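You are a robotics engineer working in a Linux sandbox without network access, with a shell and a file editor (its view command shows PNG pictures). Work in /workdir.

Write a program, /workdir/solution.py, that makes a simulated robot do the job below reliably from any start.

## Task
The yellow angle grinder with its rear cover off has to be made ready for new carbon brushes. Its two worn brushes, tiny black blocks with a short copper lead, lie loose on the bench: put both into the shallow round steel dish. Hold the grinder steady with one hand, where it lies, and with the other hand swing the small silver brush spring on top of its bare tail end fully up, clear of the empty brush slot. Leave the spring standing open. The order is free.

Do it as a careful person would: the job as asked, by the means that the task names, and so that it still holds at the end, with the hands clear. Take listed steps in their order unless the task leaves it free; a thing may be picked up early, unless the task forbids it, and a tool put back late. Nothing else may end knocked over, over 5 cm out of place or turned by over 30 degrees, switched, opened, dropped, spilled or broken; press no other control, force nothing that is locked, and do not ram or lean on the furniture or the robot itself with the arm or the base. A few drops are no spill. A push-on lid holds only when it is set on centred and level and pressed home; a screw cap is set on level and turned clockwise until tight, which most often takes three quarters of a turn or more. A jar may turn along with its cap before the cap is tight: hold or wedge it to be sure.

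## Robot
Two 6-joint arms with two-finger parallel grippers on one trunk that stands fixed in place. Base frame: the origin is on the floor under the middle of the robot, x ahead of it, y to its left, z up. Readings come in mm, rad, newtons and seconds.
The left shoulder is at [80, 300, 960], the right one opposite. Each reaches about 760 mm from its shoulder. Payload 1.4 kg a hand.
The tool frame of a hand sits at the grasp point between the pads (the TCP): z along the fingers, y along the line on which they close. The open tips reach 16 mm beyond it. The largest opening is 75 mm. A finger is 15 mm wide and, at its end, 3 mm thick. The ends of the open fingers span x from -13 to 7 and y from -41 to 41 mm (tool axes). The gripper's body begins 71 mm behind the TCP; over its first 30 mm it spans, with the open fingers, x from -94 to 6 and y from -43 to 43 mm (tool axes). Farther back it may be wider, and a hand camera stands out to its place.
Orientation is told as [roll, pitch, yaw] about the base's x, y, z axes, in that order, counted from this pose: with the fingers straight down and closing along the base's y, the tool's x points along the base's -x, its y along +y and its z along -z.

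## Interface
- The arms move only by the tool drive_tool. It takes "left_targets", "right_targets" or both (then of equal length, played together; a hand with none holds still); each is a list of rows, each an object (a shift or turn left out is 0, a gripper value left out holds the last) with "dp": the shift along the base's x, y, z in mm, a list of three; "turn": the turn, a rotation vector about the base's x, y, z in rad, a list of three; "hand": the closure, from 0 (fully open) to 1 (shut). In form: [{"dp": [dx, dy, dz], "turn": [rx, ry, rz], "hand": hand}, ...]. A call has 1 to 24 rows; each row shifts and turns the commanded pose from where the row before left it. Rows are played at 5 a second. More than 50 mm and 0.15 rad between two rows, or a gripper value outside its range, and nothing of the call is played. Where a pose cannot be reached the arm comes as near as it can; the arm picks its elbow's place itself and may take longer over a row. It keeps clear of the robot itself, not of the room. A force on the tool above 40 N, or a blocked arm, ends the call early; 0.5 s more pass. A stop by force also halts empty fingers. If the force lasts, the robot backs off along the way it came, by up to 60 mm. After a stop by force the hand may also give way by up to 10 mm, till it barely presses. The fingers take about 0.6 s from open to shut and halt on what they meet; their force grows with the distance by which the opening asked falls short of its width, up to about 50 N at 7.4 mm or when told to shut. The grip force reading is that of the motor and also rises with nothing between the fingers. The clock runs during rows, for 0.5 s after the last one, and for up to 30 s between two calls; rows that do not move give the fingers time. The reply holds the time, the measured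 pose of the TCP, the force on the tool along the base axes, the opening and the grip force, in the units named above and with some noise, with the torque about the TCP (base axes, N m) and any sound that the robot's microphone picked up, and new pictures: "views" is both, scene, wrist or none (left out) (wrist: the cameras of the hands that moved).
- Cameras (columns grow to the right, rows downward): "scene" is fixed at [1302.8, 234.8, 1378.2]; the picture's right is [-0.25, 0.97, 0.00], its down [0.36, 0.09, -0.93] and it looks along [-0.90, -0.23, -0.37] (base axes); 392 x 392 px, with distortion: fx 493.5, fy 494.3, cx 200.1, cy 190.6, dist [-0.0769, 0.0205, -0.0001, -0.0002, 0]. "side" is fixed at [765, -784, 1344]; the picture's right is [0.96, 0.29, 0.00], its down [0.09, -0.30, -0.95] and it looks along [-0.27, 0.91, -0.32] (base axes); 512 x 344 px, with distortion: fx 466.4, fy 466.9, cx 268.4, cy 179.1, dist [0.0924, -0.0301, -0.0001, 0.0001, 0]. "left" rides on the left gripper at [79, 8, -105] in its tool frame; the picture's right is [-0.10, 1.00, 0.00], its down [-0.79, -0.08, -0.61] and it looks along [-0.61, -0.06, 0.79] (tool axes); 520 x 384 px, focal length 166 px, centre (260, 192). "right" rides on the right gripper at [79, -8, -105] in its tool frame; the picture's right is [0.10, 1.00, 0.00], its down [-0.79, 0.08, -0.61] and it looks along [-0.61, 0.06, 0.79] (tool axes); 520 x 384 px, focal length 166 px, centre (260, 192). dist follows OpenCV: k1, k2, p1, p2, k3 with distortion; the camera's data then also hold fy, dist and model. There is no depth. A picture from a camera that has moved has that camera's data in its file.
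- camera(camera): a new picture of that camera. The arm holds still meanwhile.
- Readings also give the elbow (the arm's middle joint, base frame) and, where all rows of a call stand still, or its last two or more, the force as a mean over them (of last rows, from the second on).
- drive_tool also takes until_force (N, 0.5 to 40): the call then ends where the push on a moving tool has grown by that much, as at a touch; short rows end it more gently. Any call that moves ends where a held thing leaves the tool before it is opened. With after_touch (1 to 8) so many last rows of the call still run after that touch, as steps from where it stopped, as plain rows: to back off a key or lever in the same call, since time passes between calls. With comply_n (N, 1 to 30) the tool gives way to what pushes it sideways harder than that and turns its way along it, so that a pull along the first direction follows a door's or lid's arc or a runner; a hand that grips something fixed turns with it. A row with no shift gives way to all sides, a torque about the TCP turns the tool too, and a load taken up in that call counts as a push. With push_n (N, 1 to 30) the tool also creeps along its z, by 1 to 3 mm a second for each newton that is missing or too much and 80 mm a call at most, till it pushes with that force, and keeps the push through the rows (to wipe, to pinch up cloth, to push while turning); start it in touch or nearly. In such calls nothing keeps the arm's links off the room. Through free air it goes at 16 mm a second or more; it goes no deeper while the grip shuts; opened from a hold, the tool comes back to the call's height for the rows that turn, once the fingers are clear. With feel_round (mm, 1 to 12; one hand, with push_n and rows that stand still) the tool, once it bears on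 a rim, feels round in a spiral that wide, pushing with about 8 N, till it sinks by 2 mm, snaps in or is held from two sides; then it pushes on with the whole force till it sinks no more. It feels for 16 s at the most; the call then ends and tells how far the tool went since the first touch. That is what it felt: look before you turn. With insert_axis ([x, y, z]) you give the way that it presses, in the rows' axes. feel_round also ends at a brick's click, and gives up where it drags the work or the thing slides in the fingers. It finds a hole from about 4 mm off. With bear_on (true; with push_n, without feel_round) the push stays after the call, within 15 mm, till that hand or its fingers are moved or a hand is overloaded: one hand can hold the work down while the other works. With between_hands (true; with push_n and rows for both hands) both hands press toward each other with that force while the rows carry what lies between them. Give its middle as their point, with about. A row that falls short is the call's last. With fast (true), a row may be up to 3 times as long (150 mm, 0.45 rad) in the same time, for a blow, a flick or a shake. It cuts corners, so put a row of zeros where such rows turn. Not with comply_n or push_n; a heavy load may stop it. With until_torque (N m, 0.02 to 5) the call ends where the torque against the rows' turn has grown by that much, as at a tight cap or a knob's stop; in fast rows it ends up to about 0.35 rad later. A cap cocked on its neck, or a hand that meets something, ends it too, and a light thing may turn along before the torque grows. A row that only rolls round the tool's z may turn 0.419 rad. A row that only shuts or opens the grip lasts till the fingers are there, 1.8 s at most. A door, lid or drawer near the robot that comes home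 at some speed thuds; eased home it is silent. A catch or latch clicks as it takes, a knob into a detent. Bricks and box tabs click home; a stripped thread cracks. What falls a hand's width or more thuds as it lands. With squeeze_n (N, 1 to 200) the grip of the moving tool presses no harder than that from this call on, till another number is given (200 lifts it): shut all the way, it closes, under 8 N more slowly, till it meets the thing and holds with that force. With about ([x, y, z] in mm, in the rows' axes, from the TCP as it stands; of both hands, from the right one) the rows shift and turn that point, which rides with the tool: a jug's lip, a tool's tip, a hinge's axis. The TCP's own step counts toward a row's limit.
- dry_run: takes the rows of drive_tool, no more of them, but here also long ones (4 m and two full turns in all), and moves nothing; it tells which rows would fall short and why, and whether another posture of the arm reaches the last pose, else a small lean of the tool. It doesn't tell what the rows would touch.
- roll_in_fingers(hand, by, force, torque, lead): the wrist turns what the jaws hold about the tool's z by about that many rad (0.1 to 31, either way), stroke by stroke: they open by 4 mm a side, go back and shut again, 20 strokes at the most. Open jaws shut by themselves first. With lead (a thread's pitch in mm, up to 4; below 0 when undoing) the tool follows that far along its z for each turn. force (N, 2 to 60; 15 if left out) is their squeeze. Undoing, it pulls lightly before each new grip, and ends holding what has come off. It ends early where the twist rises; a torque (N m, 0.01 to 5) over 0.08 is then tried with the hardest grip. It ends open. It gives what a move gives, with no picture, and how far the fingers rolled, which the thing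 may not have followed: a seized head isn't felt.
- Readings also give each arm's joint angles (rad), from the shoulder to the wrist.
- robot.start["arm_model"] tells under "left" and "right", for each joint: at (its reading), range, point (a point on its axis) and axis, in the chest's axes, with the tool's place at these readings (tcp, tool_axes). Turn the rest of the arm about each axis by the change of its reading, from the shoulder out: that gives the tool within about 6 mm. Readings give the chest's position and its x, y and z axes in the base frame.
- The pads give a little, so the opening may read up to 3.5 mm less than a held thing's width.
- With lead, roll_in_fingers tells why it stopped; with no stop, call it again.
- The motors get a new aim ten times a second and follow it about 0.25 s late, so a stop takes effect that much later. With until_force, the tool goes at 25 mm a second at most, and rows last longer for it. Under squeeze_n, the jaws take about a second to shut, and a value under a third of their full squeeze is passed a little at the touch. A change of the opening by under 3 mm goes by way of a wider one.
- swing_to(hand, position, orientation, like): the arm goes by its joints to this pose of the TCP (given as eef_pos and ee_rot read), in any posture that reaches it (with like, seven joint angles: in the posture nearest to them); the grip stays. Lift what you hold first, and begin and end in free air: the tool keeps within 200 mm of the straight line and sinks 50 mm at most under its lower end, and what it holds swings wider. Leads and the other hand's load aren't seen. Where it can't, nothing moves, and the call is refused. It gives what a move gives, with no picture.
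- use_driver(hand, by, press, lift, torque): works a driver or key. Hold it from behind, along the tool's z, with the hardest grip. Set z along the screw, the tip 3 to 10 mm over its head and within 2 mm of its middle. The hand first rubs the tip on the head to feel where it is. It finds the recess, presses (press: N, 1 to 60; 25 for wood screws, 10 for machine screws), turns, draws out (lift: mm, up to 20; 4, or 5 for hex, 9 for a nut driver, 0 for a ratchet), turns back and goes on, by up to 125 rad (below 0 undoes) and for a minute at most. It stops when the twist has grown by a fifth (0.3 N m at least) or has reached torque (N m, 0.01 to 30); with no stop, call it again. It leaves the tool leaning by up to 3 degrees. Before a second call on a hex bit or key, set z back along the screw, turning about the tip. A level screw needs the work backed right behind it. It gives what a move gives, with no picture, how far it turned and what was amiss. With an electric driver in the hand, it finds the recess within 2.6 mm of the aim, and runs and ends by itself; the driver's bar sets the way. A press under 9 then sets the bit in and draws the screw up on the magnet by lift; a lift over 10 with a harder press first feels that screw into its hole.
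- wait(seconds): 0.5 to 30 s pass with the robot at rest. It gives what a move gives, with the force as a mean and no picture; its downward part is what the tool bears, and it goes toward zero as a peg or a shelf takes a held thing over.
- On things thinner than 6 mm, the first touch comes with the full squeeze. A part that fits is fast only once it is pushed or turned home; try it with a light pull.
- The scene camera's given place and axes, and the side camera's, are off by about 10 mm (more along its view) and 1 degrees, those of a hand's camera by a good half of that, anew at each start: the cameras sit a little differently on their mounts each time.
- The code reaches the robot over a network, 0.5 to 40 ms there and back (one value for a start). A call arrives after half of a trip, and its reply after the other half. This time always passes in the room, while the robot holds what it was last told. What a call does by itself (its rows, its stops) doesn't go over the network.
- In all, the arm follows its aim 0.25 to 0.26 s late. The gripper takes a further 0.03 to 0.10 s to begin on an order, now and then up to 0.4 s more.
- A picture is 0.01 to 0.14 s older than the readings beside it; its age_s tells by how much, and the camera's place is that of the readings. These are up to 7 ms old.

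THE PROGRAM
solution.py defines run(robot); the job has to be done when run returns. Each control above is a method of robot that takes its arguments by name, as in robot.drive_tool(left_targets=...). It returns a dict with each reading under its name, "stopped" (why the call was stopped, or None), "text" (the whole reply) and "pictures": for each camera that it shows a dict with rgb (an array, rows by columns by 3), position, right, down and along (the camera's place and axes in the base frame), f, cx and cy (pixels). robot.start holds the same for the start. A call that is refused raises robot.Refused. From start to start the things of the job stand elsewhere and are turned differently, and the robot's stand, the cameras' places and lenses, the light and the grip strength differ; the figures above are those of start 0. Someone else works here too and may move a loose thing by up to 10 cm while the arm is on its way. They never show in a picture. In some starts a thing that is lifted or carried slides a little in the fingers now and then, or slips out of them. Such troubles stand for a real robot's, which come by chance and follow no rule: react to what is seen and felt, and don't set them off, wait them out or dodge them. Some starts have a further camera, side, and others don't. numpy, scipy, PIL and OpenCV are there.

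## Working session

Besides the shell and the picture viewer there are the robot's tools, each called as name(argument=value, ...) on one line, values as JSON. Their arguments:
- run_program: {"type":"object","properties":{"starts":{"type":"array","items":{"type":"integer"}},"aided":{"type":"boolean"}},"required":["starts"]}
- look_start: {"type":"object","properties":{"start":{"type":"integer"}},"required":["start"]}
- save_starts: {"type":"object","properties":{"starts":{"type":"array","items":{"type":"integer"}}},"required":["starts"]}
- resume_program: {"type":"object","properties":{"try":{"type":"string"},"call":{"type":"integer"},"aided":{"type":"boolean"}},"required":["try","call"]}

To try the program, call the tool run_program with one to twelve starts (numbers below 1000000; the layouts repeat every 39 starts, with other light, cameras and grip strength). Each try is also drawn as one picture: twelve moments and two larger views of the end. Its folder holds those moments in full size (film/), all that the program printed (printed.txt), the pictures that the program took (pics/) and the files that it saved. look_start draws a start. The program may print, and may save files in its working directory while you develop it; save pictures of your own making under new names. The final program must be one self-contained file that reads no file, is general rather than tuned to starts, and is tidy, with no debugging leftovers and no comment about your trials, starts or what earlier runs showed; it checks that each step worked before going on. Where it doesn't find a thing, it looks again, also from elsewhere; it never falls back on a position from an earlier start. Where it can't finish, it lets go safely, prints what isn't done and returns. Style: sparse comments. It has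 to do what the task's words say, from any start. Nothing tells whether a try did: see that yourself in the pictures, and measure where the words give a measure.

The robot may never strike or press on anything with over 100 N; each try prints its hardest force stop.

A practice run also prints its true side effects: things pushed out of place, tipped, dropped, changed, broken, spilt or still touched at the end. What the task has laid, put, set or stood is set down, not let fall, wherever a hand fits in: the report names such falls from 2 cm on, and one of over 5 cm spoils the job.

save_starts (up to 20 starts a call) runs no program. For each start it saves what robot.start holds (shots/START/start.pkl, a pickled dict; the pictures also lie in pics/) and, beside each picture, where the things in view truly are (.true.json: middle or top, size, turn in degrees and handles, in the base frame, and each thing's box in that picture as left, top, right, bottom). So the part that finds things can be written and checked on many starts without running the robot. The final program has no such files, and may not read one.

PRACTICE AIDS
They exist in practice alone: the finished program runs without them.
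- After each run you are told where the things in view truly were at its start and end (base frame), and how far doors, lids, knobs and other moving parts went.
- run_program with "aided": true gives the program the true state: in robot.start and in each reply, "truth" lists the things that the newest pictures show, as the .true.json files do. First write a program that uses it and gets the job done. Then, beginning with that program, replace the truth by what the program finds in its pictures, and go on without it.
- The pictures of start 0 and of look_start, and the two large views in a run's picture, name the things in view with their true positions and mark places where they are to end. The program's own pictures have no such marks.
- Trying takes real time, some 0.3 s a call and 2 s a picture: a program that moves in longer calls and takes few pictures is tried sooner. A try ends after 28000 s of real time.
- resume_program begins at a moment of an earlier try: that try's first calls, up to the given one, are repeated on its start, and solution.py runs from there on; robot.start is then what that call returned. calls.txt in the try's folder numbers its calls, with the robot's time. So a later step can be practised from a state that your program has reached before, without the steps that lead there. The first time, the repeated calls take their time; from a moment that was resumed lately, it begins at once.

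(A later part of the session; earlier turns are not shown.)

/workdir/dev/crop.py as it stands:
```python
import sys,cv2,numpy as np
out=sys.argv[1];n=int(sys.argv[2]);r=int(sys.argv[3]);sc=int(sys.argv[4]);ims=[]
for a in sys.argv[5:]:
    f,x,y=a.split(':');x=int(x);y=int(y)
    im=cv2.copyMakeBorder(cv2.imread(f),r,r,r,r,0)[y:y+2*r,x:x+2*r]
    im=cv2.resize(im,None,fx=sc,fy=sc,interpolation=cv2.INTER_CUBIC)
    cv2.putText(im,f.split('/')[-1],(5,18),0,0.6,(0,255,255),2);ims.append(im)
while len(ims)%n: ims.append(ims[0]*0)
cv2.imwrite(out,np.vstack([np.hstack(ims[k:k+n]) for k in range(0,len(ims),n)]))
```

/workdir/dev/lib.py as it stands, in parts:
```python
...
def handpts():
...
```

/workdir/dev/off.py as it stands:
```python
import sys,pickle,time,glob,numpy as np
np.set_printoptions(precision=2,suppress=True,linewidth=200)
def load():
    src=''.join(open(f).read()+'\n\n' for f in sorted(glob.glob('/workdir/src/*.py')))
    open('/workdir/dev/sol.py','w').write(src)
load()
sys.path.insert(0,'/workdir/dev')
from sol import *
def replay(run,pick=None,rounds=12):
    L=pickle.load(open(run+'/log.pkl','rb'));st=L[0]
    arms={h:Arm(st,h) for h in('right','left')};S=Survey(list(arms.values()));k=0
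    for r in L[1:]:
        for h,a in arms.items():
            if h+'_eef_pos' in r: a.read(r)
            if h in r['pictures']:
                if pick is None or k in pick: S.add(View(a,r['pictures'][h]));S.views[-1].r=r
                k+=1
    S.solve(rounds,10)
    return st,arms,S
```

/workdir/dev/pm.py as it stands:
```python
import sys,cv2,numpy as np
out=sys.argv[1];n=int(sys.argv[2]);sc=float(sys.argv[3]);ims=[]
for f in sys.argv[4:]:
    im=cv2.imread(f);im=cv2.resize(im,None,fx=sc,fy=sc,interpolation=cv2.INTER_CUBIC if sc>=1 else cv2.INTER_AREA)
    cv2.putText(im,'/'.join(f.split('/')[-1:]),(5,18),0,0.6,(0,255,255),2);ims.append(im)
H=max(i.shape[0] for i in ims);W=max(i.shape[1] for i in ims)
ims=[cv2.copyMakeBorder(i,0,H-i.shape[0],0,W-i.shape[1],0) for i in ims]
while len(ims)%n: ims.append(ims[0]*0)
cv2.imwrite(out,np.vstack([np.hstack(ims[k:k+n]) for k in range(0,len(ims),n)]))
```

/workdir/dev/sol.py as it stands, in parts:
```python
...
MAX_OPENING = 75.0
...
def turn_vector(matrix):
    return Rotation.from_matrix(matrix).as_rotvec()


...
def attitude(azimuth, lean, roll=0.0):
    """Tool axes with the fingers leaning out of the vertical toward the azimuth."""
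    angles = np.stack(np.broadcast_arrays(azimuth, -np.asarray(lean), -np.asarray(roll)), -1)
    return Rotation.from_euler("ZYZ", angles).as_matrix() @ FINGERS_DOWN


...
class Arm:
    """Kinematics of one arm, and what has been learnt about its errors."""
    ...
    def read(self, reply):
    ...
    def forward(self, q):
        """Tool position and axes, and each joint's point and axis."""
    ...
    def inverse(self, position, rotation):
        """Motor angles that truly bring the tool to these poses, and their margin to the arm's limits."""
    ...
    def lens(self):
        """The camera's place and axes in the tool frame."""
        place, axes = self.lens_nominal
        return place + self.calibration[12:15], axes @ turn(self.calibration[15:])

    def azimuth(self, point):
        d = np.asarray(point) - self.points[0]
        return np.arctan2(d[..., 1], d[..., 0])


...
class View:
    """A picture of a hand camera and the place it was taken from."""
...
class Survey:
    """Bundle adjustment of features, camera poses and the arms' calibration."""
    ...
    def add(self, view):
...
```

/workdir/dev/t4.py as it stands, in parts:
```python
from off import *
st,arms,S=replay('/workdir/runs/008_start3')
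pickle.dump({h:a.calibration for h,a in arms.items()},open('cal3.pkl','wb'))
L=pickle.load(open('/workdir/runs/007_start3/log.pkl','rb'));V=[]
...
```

View /workdir/dev/a.png

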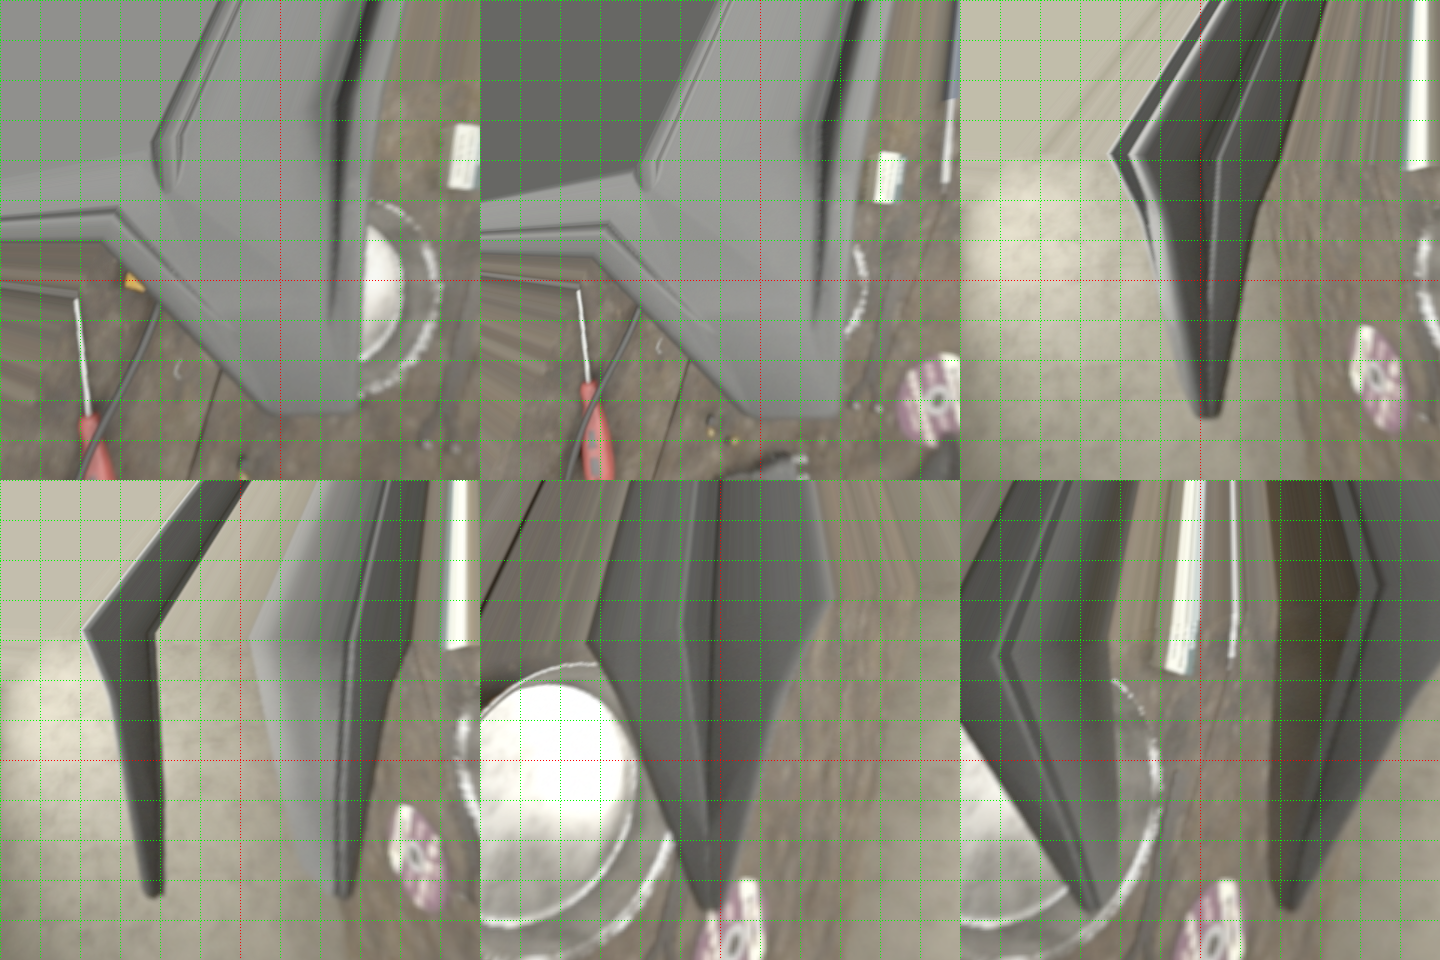

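```bash
cd /workdir; cat > src/b_rig.py <<'E'
class Rig:
    """Moves the arms in the calibrated frame and takes their pictures."""

    def __init__(self, robot):
        self.robot = robot
        self.right, self.left = Arm(robot.start, "right"), Arm(robot.start, "left")
        self.survey = Survey([self.right, self.left])
        self.reply = robot.start

    def drive(self, arm, aims, opening=None, rest=1, **options):
        """Play a path of motor angles; return whether it ran to its end."""
        poses = [arm.forward(q)[:2] for q in [arm.aim, *aims]]
        rows = [{"dp": (b[0] - a[0]).tolist(), "turn": turn_vector(b[1] @ a[1].T).tolist()}
                for a, b in zip(poses, poses[1:])]
        rows += [{"dp": [0, 0, 0]} for _ in range(rest)]
        if opening is not None:
            rows[0]["hand"] = float(np.clip(1 - opening / MAX_OPENING, 0, 1))
        for k in range(0, len(rows), 24):
            self.reply = self.robot.drive_tool(**{arm.name + "_targets": rows[k:k + 24]}, **options)
            self.right.read(self.reply)
            self.left.read(self.reply)
            if self.reply["stopped"] or "out of reach" in self.reply["text"]:
                arm.aim = arm.q.copy()
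                return False
        if len(aims):
            arm.aim = np.array(aims[-1])
        return True

    def sweep(self, arm, q, pace=1.0, **options):
        """Go to these motor angles along a straight line in joint space."""
        for n in range(1, 200):
            aims = np.linspace(arm.aim, q, n + 1)
            poses = [arm.forward(a)[:2] for a in aims]
            if all(np.linalg.norm(b[0] - a[0]) < 35 * pace and np.linalg.norm(turn_vector(b[1] @ a[1].T)) < 0.13
                   for a, b in zip(poses, poses[1:])):
                return self.drive(arm, aims[1:], **options)

    def look(self, arm):
        view = View(arm, self.robot.camera(camera=arm.name)["pictures"][arm.name])
        self.survey.add(view)
        return view
E
cat > dev/exp.py <<'E'
import sys,pickle,glob
sys.path.insert(0,'/workdir/dev')
from off import *
class Rec:
    def __init__(s,robot):
        s.r=robot;s.start=robot.start;s.Refused=robot.Refused;s.log=[robot.start];s.calls=[None]
    def __getattr__(s,n):
        f=getattr(s.r,n)
        def g(**kw):
            r=f(**kw);s.log.append(r);s.calls.append((n,kw));return r
        return g
    def save(s): pickle.dump(s.log,open('log.pkl','wb'));pickle.dump(s.calls,open('calls.pkl','wb'))
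def thing(r,n):
    for t in r.get('truth',[]):
        if t['name']==n:return t
def lift(g):
    for a in(g.right,g.left):
        y=a.position[1];x=a.position[0]
        for p,l in(([x,y,980],.1),([x,y,1030],.3),([x+30,y,1120],.8)):
            if p[2]>a.position[2]: g.sweep(a,a.inverse(np.array(p,float),attitude(0,l))[0],rest=0)
def go(g,a,p,R,**kw):
    q,m=a.inverse(np.array(p,float),R)
    if m<0: print('unreach',p,m);return False
    return g.sweep(a,q,**kw)
E
cat > dev/plan2.py <<'E'
from off import *
from lib import handpts
st=pickle.load(open('/workdir/shots/3/start.pkl','rb'));A={h:Arm(st,h) for h in('right','left')}
for h,c in pickle.load(open('cal3.pkl','rb')).items():A[h].calibration=c
_,arms,S0=replay('/workdir/runs/008_start3')
# spring in the calibrated frame: nearest landmarks to the brass holder picked by hand are not needed, use truth shifted by the plane
X=S0.landmarks;m=(abs(X[:,0]-470)<80)&(abs(X[:,1]-20)<120)&(X[:,2]<925)&(X[:,2]>900);dz=np.median(X[m,2])-920;print(dz,m.sum())
rng=np.random.default_rng(0);H=handpts();G=np.array([431,132,959+dz]);S=np.array([G[0]+2,G[1]-73,973.+dz])
out=[]
for d in ([0,-35,55],[0,-30,40],[-25,-25,40],[20,-25,45],[-10,-12,60],[0,-45,25],[-35,-15,25],[30,-30,25],[0,-20,35]):
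    d=np.array(d);best=None
    for h,a in A.items():
        n=100000
        R=attitude(a.azimuth(S)+rng.uniform(-1.5,1.5,n),rng.uniform(.6,1.7,n),rng.uniform(-2,2,n));c=S+d;p=c-R@a.lens()[0]
        v=np.einsum('i,nij->nj',S-c,R@a.lens()[1])
        ok=(v[:,2]>5)&(abs(v[:,0]/v[:,2])<1.1)&(abs(v[:,1]/v[:,2]+.1)<.65)&(a.inverse(p,R)[1]>.1);p,R=p[ok],R[ok]
        W=np.einsum('nij,kj->nki',R,H)+p[:,None]
        lim=np.where((abs(W[...,0]-G[0])<50)&(W[...,1]>G[1]-150),np.where(W[...,1]>G[1]-75,1010,985),np.where(W[...,0]>G[0]+40,970,955))+dz
        cl=(W[...,2]-lim).min(1)
        if len(cl) and (best is None or cl.max()>best[0]): k=cl.argmax();best=(cl[k],h,p[k],R[k])
    print(d,best[:3]);out.append(best)
pickle.dump(out,open('plan2.pkl','wb'))
E
cd dev; python3 plan2.py; cd ..; cat > solution.py <<'E'
import sys;sys.path.insert(0,'/workdir/dev')
from exp import *
def run(robot):
    rec=Rec(robot);g=Rig(rec);lift(g);a=g.right
    for h,c in pickle.load(open('/workdir/dev/cal3.pkl','rb')).items():getattr(g,h).calibration=c
    go(g,a,[520,-100,1060],attitude(.4,.85),rest=2)
    D=[]
    for s,n in((1,14),(-1,24),(1,24)):
        for i in range(n):
            g.drive(a,[a.aim+s*np.radians(.1)],rest=0);D.append((a.aim.copy(),a.q.copy(),a.force))
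    for i in range(3): g.drive(a,[],rest=10);D.append((a.aim.copy(),a.q.copy(),a.force))
    pickle.dump(D,open('D.pkl','wb'))
    for cl,h,p,R in pickle.load(open('/workdir/dev/plan2.pkl','rb')):
        if cl<0 or h!='right': continue
        if not go(g,a,p+[0,0,60],R): continue
        g.look(a)
        go(g,a,p+[0,0,25],R);g.look(a)
        go(g,a,p+[0,0,6],R,rest=2);g.look(a);go(g,a,p+[0,0,60],R)
    rec.save()
E
```

```text
-10.469095145236452 71
[  0 -35  55] (np.float64(-0.5134311289480138), 'right', array([370.89, 140.04, 990.06]))
[  0 -30  40] (np.float64(-2.6421234837968086), 'right', array([367.02, 145.23, 987.86]))
[-25 -25  40] (np.float64(1.6527659599015578), 'right', array([ 506.35,  125.61, 1006.16]))
[ 20 -25  45] (np.float64(11.898675804237428), 'right', array([ 366.14,  136.39, 1000.52]))
[-10 -12  60] (np.float64(-33.87469702199098), 'left', array([527.92,  95.73, 970.07]))
[  0 -45  25] (np.float64(14.00153062980587), 'right', array([ 371.39,  132.29, 1004.54]))
[-35 -15  25] (np.float64(22.827256193399307), 'right', array([ 506.77,  114.66, 1022.93]))
[ 30 -30  25] (np.float64(40.30912477344668), 'right', array([ 357.97,  103.14, 1026.89]))
[  0 -20  35] (np.float64(-23.40929883577735), 'right', array([369.53, 153.67, 967.52]))
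```

run_program(starts=[3], aided=true)

```text
start 3: the program ran to its end; ended at 100 s after 103 calls; force stops 0; side effects: none; picture: runs/009_start3/film.png
truly, at the start (base frame, mm): worn carbon brush middle [578.0, -139.0, 927.0], turned 78.0 degrees; steel parts dish middle [573.0, 33.0, 941.0], turned -172.0 degrees; used carbon brush middle [550.0, -126.0, 927.0], turned -90.0 degrees; angle grinder middle [431.0, 132.0, 959.0], turned 0.0 degrees; guard clamp lever middle [409.0, 271.0, 955.0], turned to -0.0 degrees (shut 0.0, open 70.0); spindle lock button middle [420.0, 207.0, 1002.0], slid to -0.0 (shut 0.0, open 4.0); solder spool middle [409.0, 392.0, 938.0], turned -90.0 degrees; worn grinding disc middle [430.0, 248.0, 938.0], turned -90.0 degrees; disc guard middle [440.0, 219.0, 940.0], turned to -0.0 degrees (shut -40.0, open 40.0); cover screw middle [419.0, -458.0, 923.0], turned -140.0 degrees; grinder switch middle [465.0, 121.0, 963.0], slid to -0.0 (shut 0.0, open 12.0); tape measure middle [535.0, 381.0, 937.0], turned -87.0 degrees; rear cover middle [430.0, -291.0, 950.0], turned 1.0 degrees; soldering gun middle [487.0, 607.0, 936.0], turned -103.0 degrees; blue lead middle [590.0, 266.0, 921.0], turned -76.0 degrees; spare switch middle [595.0, 340.0, 927.0], turned -80.0 degrees
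truly, at the end (base frame, mm): worn carbon brush middle [578.0, -139.0, 927.0], turned 78.0 degrees; steel parts dish middle [573.0, 33.0, 941.0], turned -172.0 degrees; used carbon brush middle [550.0, -126.0, 927.0], turned -90.0 degrees; angle grinder middle [431.0, 132.0, 959.0], turned 0.0 degrees; spindle lock button middle [420.0, 207.0, 1002.0], slid to -0.0 (shut 0.0, open 4.0); grinder switch middle [465.0, 121.0, 963.0], slid to -0.0 (shut 0.0, open 12.0); guard clamp lever middle [409.0, 271.0, 955.0], turned to -0.0 degrees (shut 0.0, open 70.0); disc guard middle [440.0, 219.0, 940.0], turned to -0.0 degrees (shut -40.0, open 40.0); worn grinding disc middle [430.0, 248.0, 938.0], turned -90.0 degrees; solder spool middle [409.0, 392.0, 938.0], turned -90.0 degrees; tape measure middle [535.0, 381.0, 937.0], turned -87.0 degrees; cross-head screwdriver middle [419.0, -113.0, 928.0], turned -66.0 degrees; soldering gun middle [487.0, 607.0, 936.0], turned -103.0 degrees; blue lead middle [590.0, 266.0, 921.0], turned -76.0 degrees; spare switch middle [595.0, 340.0, 927.0], turned -80.0 degrees; brush box flap middle [650.0, 175.0, 936.0], turned to -0.0 degrees (shut 0.0, open 130.0)
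truly, parts that move: guard clamp lever turns from 0 (shut) to 70 (open) degrees: -0 at the start, -0 to -0 on the way, -0 at the end; spindle lock button slides from 0 (shut) to 4 (open) mm: -0 at the start, -0 to -0 on the way, -0 at the end; disc guard turns from -40 (shut) to 40 (open) degrees: -0 at the start, -0 to -0 on the way, -0 at the end; grinder switch slides from 0 (shut) to 12 (open) mm: -0 at the start, -0 to -0 on the way, -0 at the end; combination pliers handle turns from 0 (shut) to 32 (open) degrees: 0 at the start, 0 to 0 on the way, 0 at the end; brush box flap turns from 0 (shut) to 130 (open) degrees: -0 at the start, -0 to -0 on the way, -0 at the end; tape hook slides from 0 (shut) to 48 (open) mm: -0 at the start, -0 to -0 on the way, -0 at the end; upper brush spring turns from 0 (shut) to 80 (open) degrees: 0 at the start, 0 to 0 on the way, 0 at the end
```

```bash
cd /workdir; R=runs/009_start3; python3 -c "
import pickle,numpy as np
np.set_printoptions(precision=2,suppress=True,linewidth=200)
D=pickle.load(open('$R/D.pkl','rb'))
for a,q,f in D[:14:2]+D[14::2]+D[-3:]: print(np.degrees(a-D[0][0])[0].round(1),np.degrees(q-D[0][1]),np.degrees(a-q),f)
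"; python3 dev/pm.py dev/a.png 3 1 $(ls $R/pics/*_right.png | grep -v 000_ | head -12)
```

```text
0.0 [0. 0. 0. 0. 0. 0.] [-0.01  0.72 -0.85  0.08  0.09  0.09] [-8.  -5.  -5.3]
0.2 [-0.    0.34 -0.21  0.27  0.    0.03] [ 0.19  0.57 -0.44  0.01  0.29  0.26] [-4.4 -2.3 -2.3]
0.4 [ 0.15  0.6  -0.29  0.42  0.31  0.4 ] [ 0.23  0.52 -0.17  0.06  0.18  0.09] [-4.  -1.7 -2. ]
0.6 [ 0.26  0.77 -0.    0.4   0.3   0.41] [ 0.33  0.54 -0.25  0.28  0.39  0.28] [-5.1 -3.4 -3.8]
0.8 [0.64 1.09 0.12 0.56 0.92 0.71] [ 0.15  0.42 -0.18  0.32 -0.03  0.18] [1.5 0.  0.1]
1.0 [0.72 1.17 0.2  0.74 0.79 0.87] [ 0.27  0.55 -0.05  0.34  0.3   0.21] [-6.1 -3.2 -3. ]
1.2 [0.96 1.43 0.23 1.15 1.16 0.96] [0.22 0.48 0.12 0.13 0.13 0.33] [-2.1 -1.3 -1.4]
1.2 [0.96 1.55 0.23 1.24 1.15 0.94] [0.23 0.36 0.11 0.04 0.15 0.35] [-2.9 -1.7 -1.8]
1.0 [0.93 1.52 0.25 1.27 1.12 1.  ] [ 0.06  0.2  -0.11 -0.19 -0.03  0.09] [-1.2 -0.9 -1.2]
0.8 [0.71 1.52 0.1  1.24 0.9  0.97] [ 0.08 -0.   -0.16 -0.36 -0.01 -0.08] [-6.5 -1.7 -3.4]
0.6 [0.75 1.49 0.11 1.03 0.99 1.  ] [-0.16 -0.17 -0.37 -0.35 -0.3  -0.32] [-0.8 -0.3 -1.2]
0.4 [0.58 1.47 0.04 0.42 0.68 0.59] [-0.19 -0.36 -0.49  0.05 -0.19 -0.1 ] [-1.   0.2 -2.5]
0.2 [ 0.46  1.41 -0.37  0.16  0.61  0.61] [-0.27 -0.49 -0.28  0.12 -0.31 -0.32] [5.2 2.3 1.6]
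0.0 [ 0.13  1.3  -0.78  0.02  0.28  0.17] [-0.14 -0.58 -0.07  0.06 -0.19 -0.08] [5.9 2.3 1.8]
-0.2 [ 0.07  1.18 -0.85 -0.1   0.3   0.18] [-0.28 -0.66 -0.2  -0.02 -0.41 -0.29] [3.1 1.6 1.1]
-0.4 [-0.19  1.12 -1.06 -0.1  -0.11 -0.34] [-0.22 -0.8  -0.2  -0.22 -0.2   0.03] [ 2.   1.6 -0.9]
-0.6 [-0.4   0.79 -1.08 -0.23 -0.31 -0.3 ] [-0.21 -0.67 -0.38 -0.29 -0.2  -0.21] [ 0.3  0.6 -1.3]
-0.8 [-0.46  0.74 -1.46 -0.23 -0.34 -0.35] [-0.36 -0.82 -0.19 -0.49 -0.37 -0.36] [ 1.6  1.6 -1.4]
-1.0 [-0.71  0.45 -1.79 -0.51 -0.71 -0.76] [-0.3  -0.73 -0.07 -0.41 -0.2  -0.15] [-1.7 -0.2 -2.4]
-1.0 [-0.78  0.24 -1.7  -0.89 -0.69 -0.76] [-0.23 -0.52 -0.16 -0.03 -0.21 -0.16] [-2.  -1.4 -2.5]
-0.8 [-0.75  0.25 -1.71 -0.58 -0.71 -0.81] [-0.06 -0.33  0.06 -0.15 -0.    0.09] [ 1.   1.3 -0.1]
-0.6 [-0.63  0.21 -1.57 -0.66 -0.5  -0.6 ] [ 0.02 -0.1   0.11  0.14 -0.01  0.09] [6.1 2.9 4.2]
-0.4 [-0.52  0.24 -1.3  -0.17 -0.44 -0.53] [ 0.11  0.07  0.05 -0.15  0.13  0.21] [ 1.6 -0.2  0.5]
-0.2 [-0.19  0.28 -1.07 -0.24 -0.03 -0.13] [-0.03  0.23  0.02  0.12 -0.08  0.01] [-4.4 -2.9 -1.5]
0.0 [-0.22  0.28 -1.07 -0.09 -0.12 -0.11] [0.21 0.43 0.22 0.17 0.21 0.2 ] [-0.8  0.1  0.5]
0.2 [-0.08  0.57 -0.68  0.33  0.08  0.19] [ 0.27  0.35  0.02 -0.05  0.21  0.1 ] [5.  2.8 3. ]
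0.4 [ 0.17  0.66 -0.58  0.45  0.17  0.3 ] [0.22 0.46 0.12 0.03 0.32 0.19] [-4.  -2.1 -2.2]
0.6 [ 0.46  0.63 -0.38  0.43  0.81  0.5 ] [ 0.13  0.68  0.13  0.25 -0.11  0.19] [ 0.8 -0.5  2.2]
0.8 [ 0.48  1.   -0.25  0.75  0.76  0.48] [0.31 0.52 0.19 0.13 0.13 0.4 ] [3.3 1.6 4.2]
1.0 [0.71 1.04 0.22 0.75 0.73 0.79] [ 0.28  0.68 -0.07  0.32  0.37  0.29] [-2.1 -0.6 -0.1]
1.2 [0.85 1.46 0.12 1.34 0.8  0.88] [ 0.34  0.46  0.23 -0.06  0.49  0.4 ] [-0.6 -1.   1.9]
1.3 [0.98 1.5  0.45 1.25 1.06 1.27] [ 0.3   0.52 -0.    0.13  0.33  0.12] [ 0.1 -1.3  2. ]
1.3 [1.   1.49 0.51 1.2  1.08 1.27] [ 0.29  0.53 -0.07  0.18  0.31  0.12] [ 0.1 -0.1  1.1]
1.3 [0.98 1.5  0.45 1.25 1.06 1.27] [ 0.3   0.52 -0.    0.13  0.33  0.12] [ 0.1 -1.3  2. ]
1.3 [1.01 1.48 0.52 1.2  1.08 1.28] [ 0.28  0.53 -0.07  0.17  0.31  0.11] [0.4 0.1 1.6]
1.3 [1.   1.49 0.51 1.2  1.08 1.27] [ 0.29  0.53 -0.07  0.18  0.31  0.12] [ 0.1 -0.1  1.1]
```

View /workdir/dev/a.png

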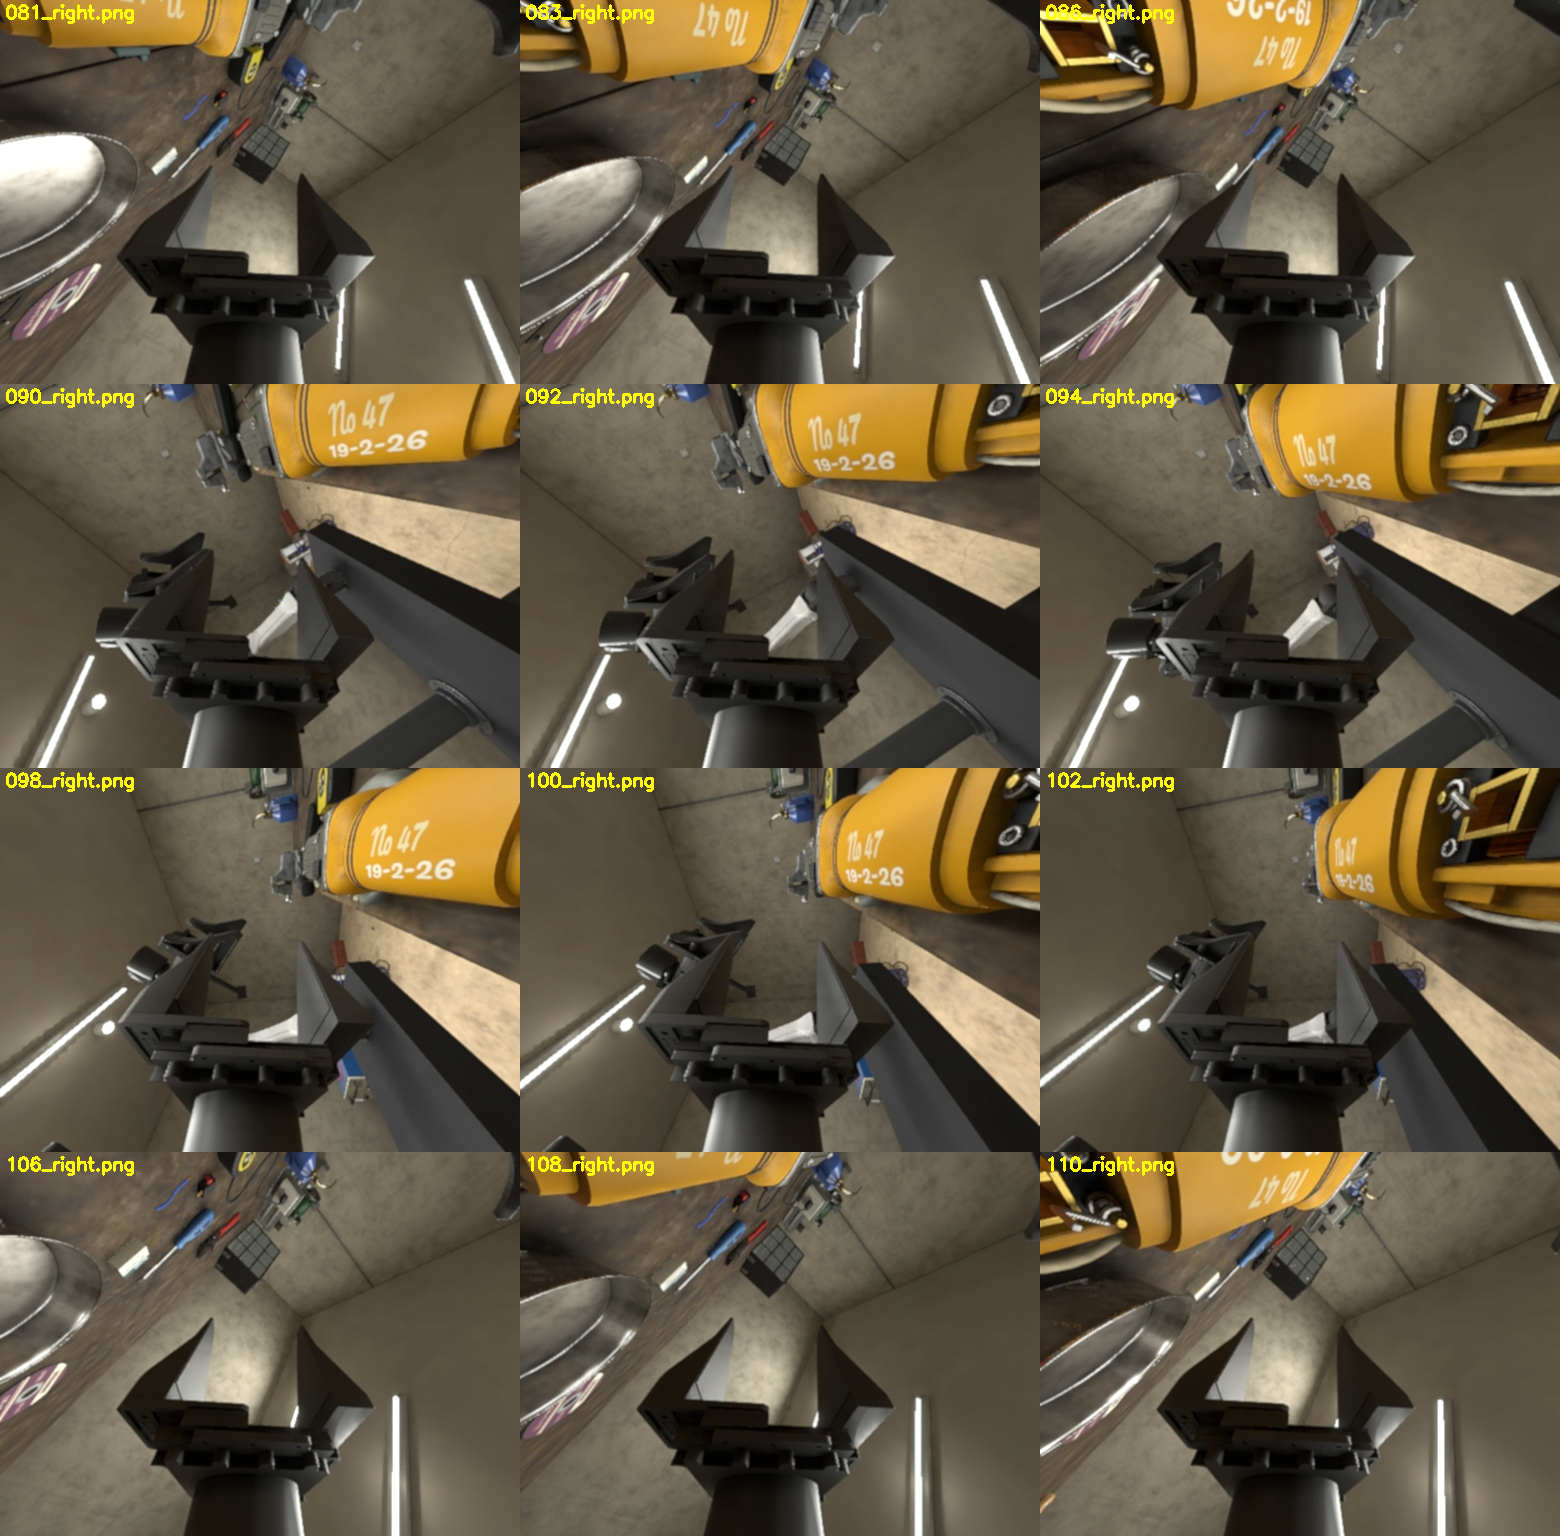

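```bash
cd /workdir; P=runs/009_start3/pics; ls $P | grep right.png | tail -4; python3 dev/crop.py dev/a.png 3 64 4 $P/086_right.png:64:64 $P/094_right.png:456:50 $P/102_right.png:456:60 $P/110_right.png:60:60 $P/118_right.png:456:64 $P/116_right.png:456:64
```

```text
110_right.png
114_right.png
116_right.png
118_right.png
```

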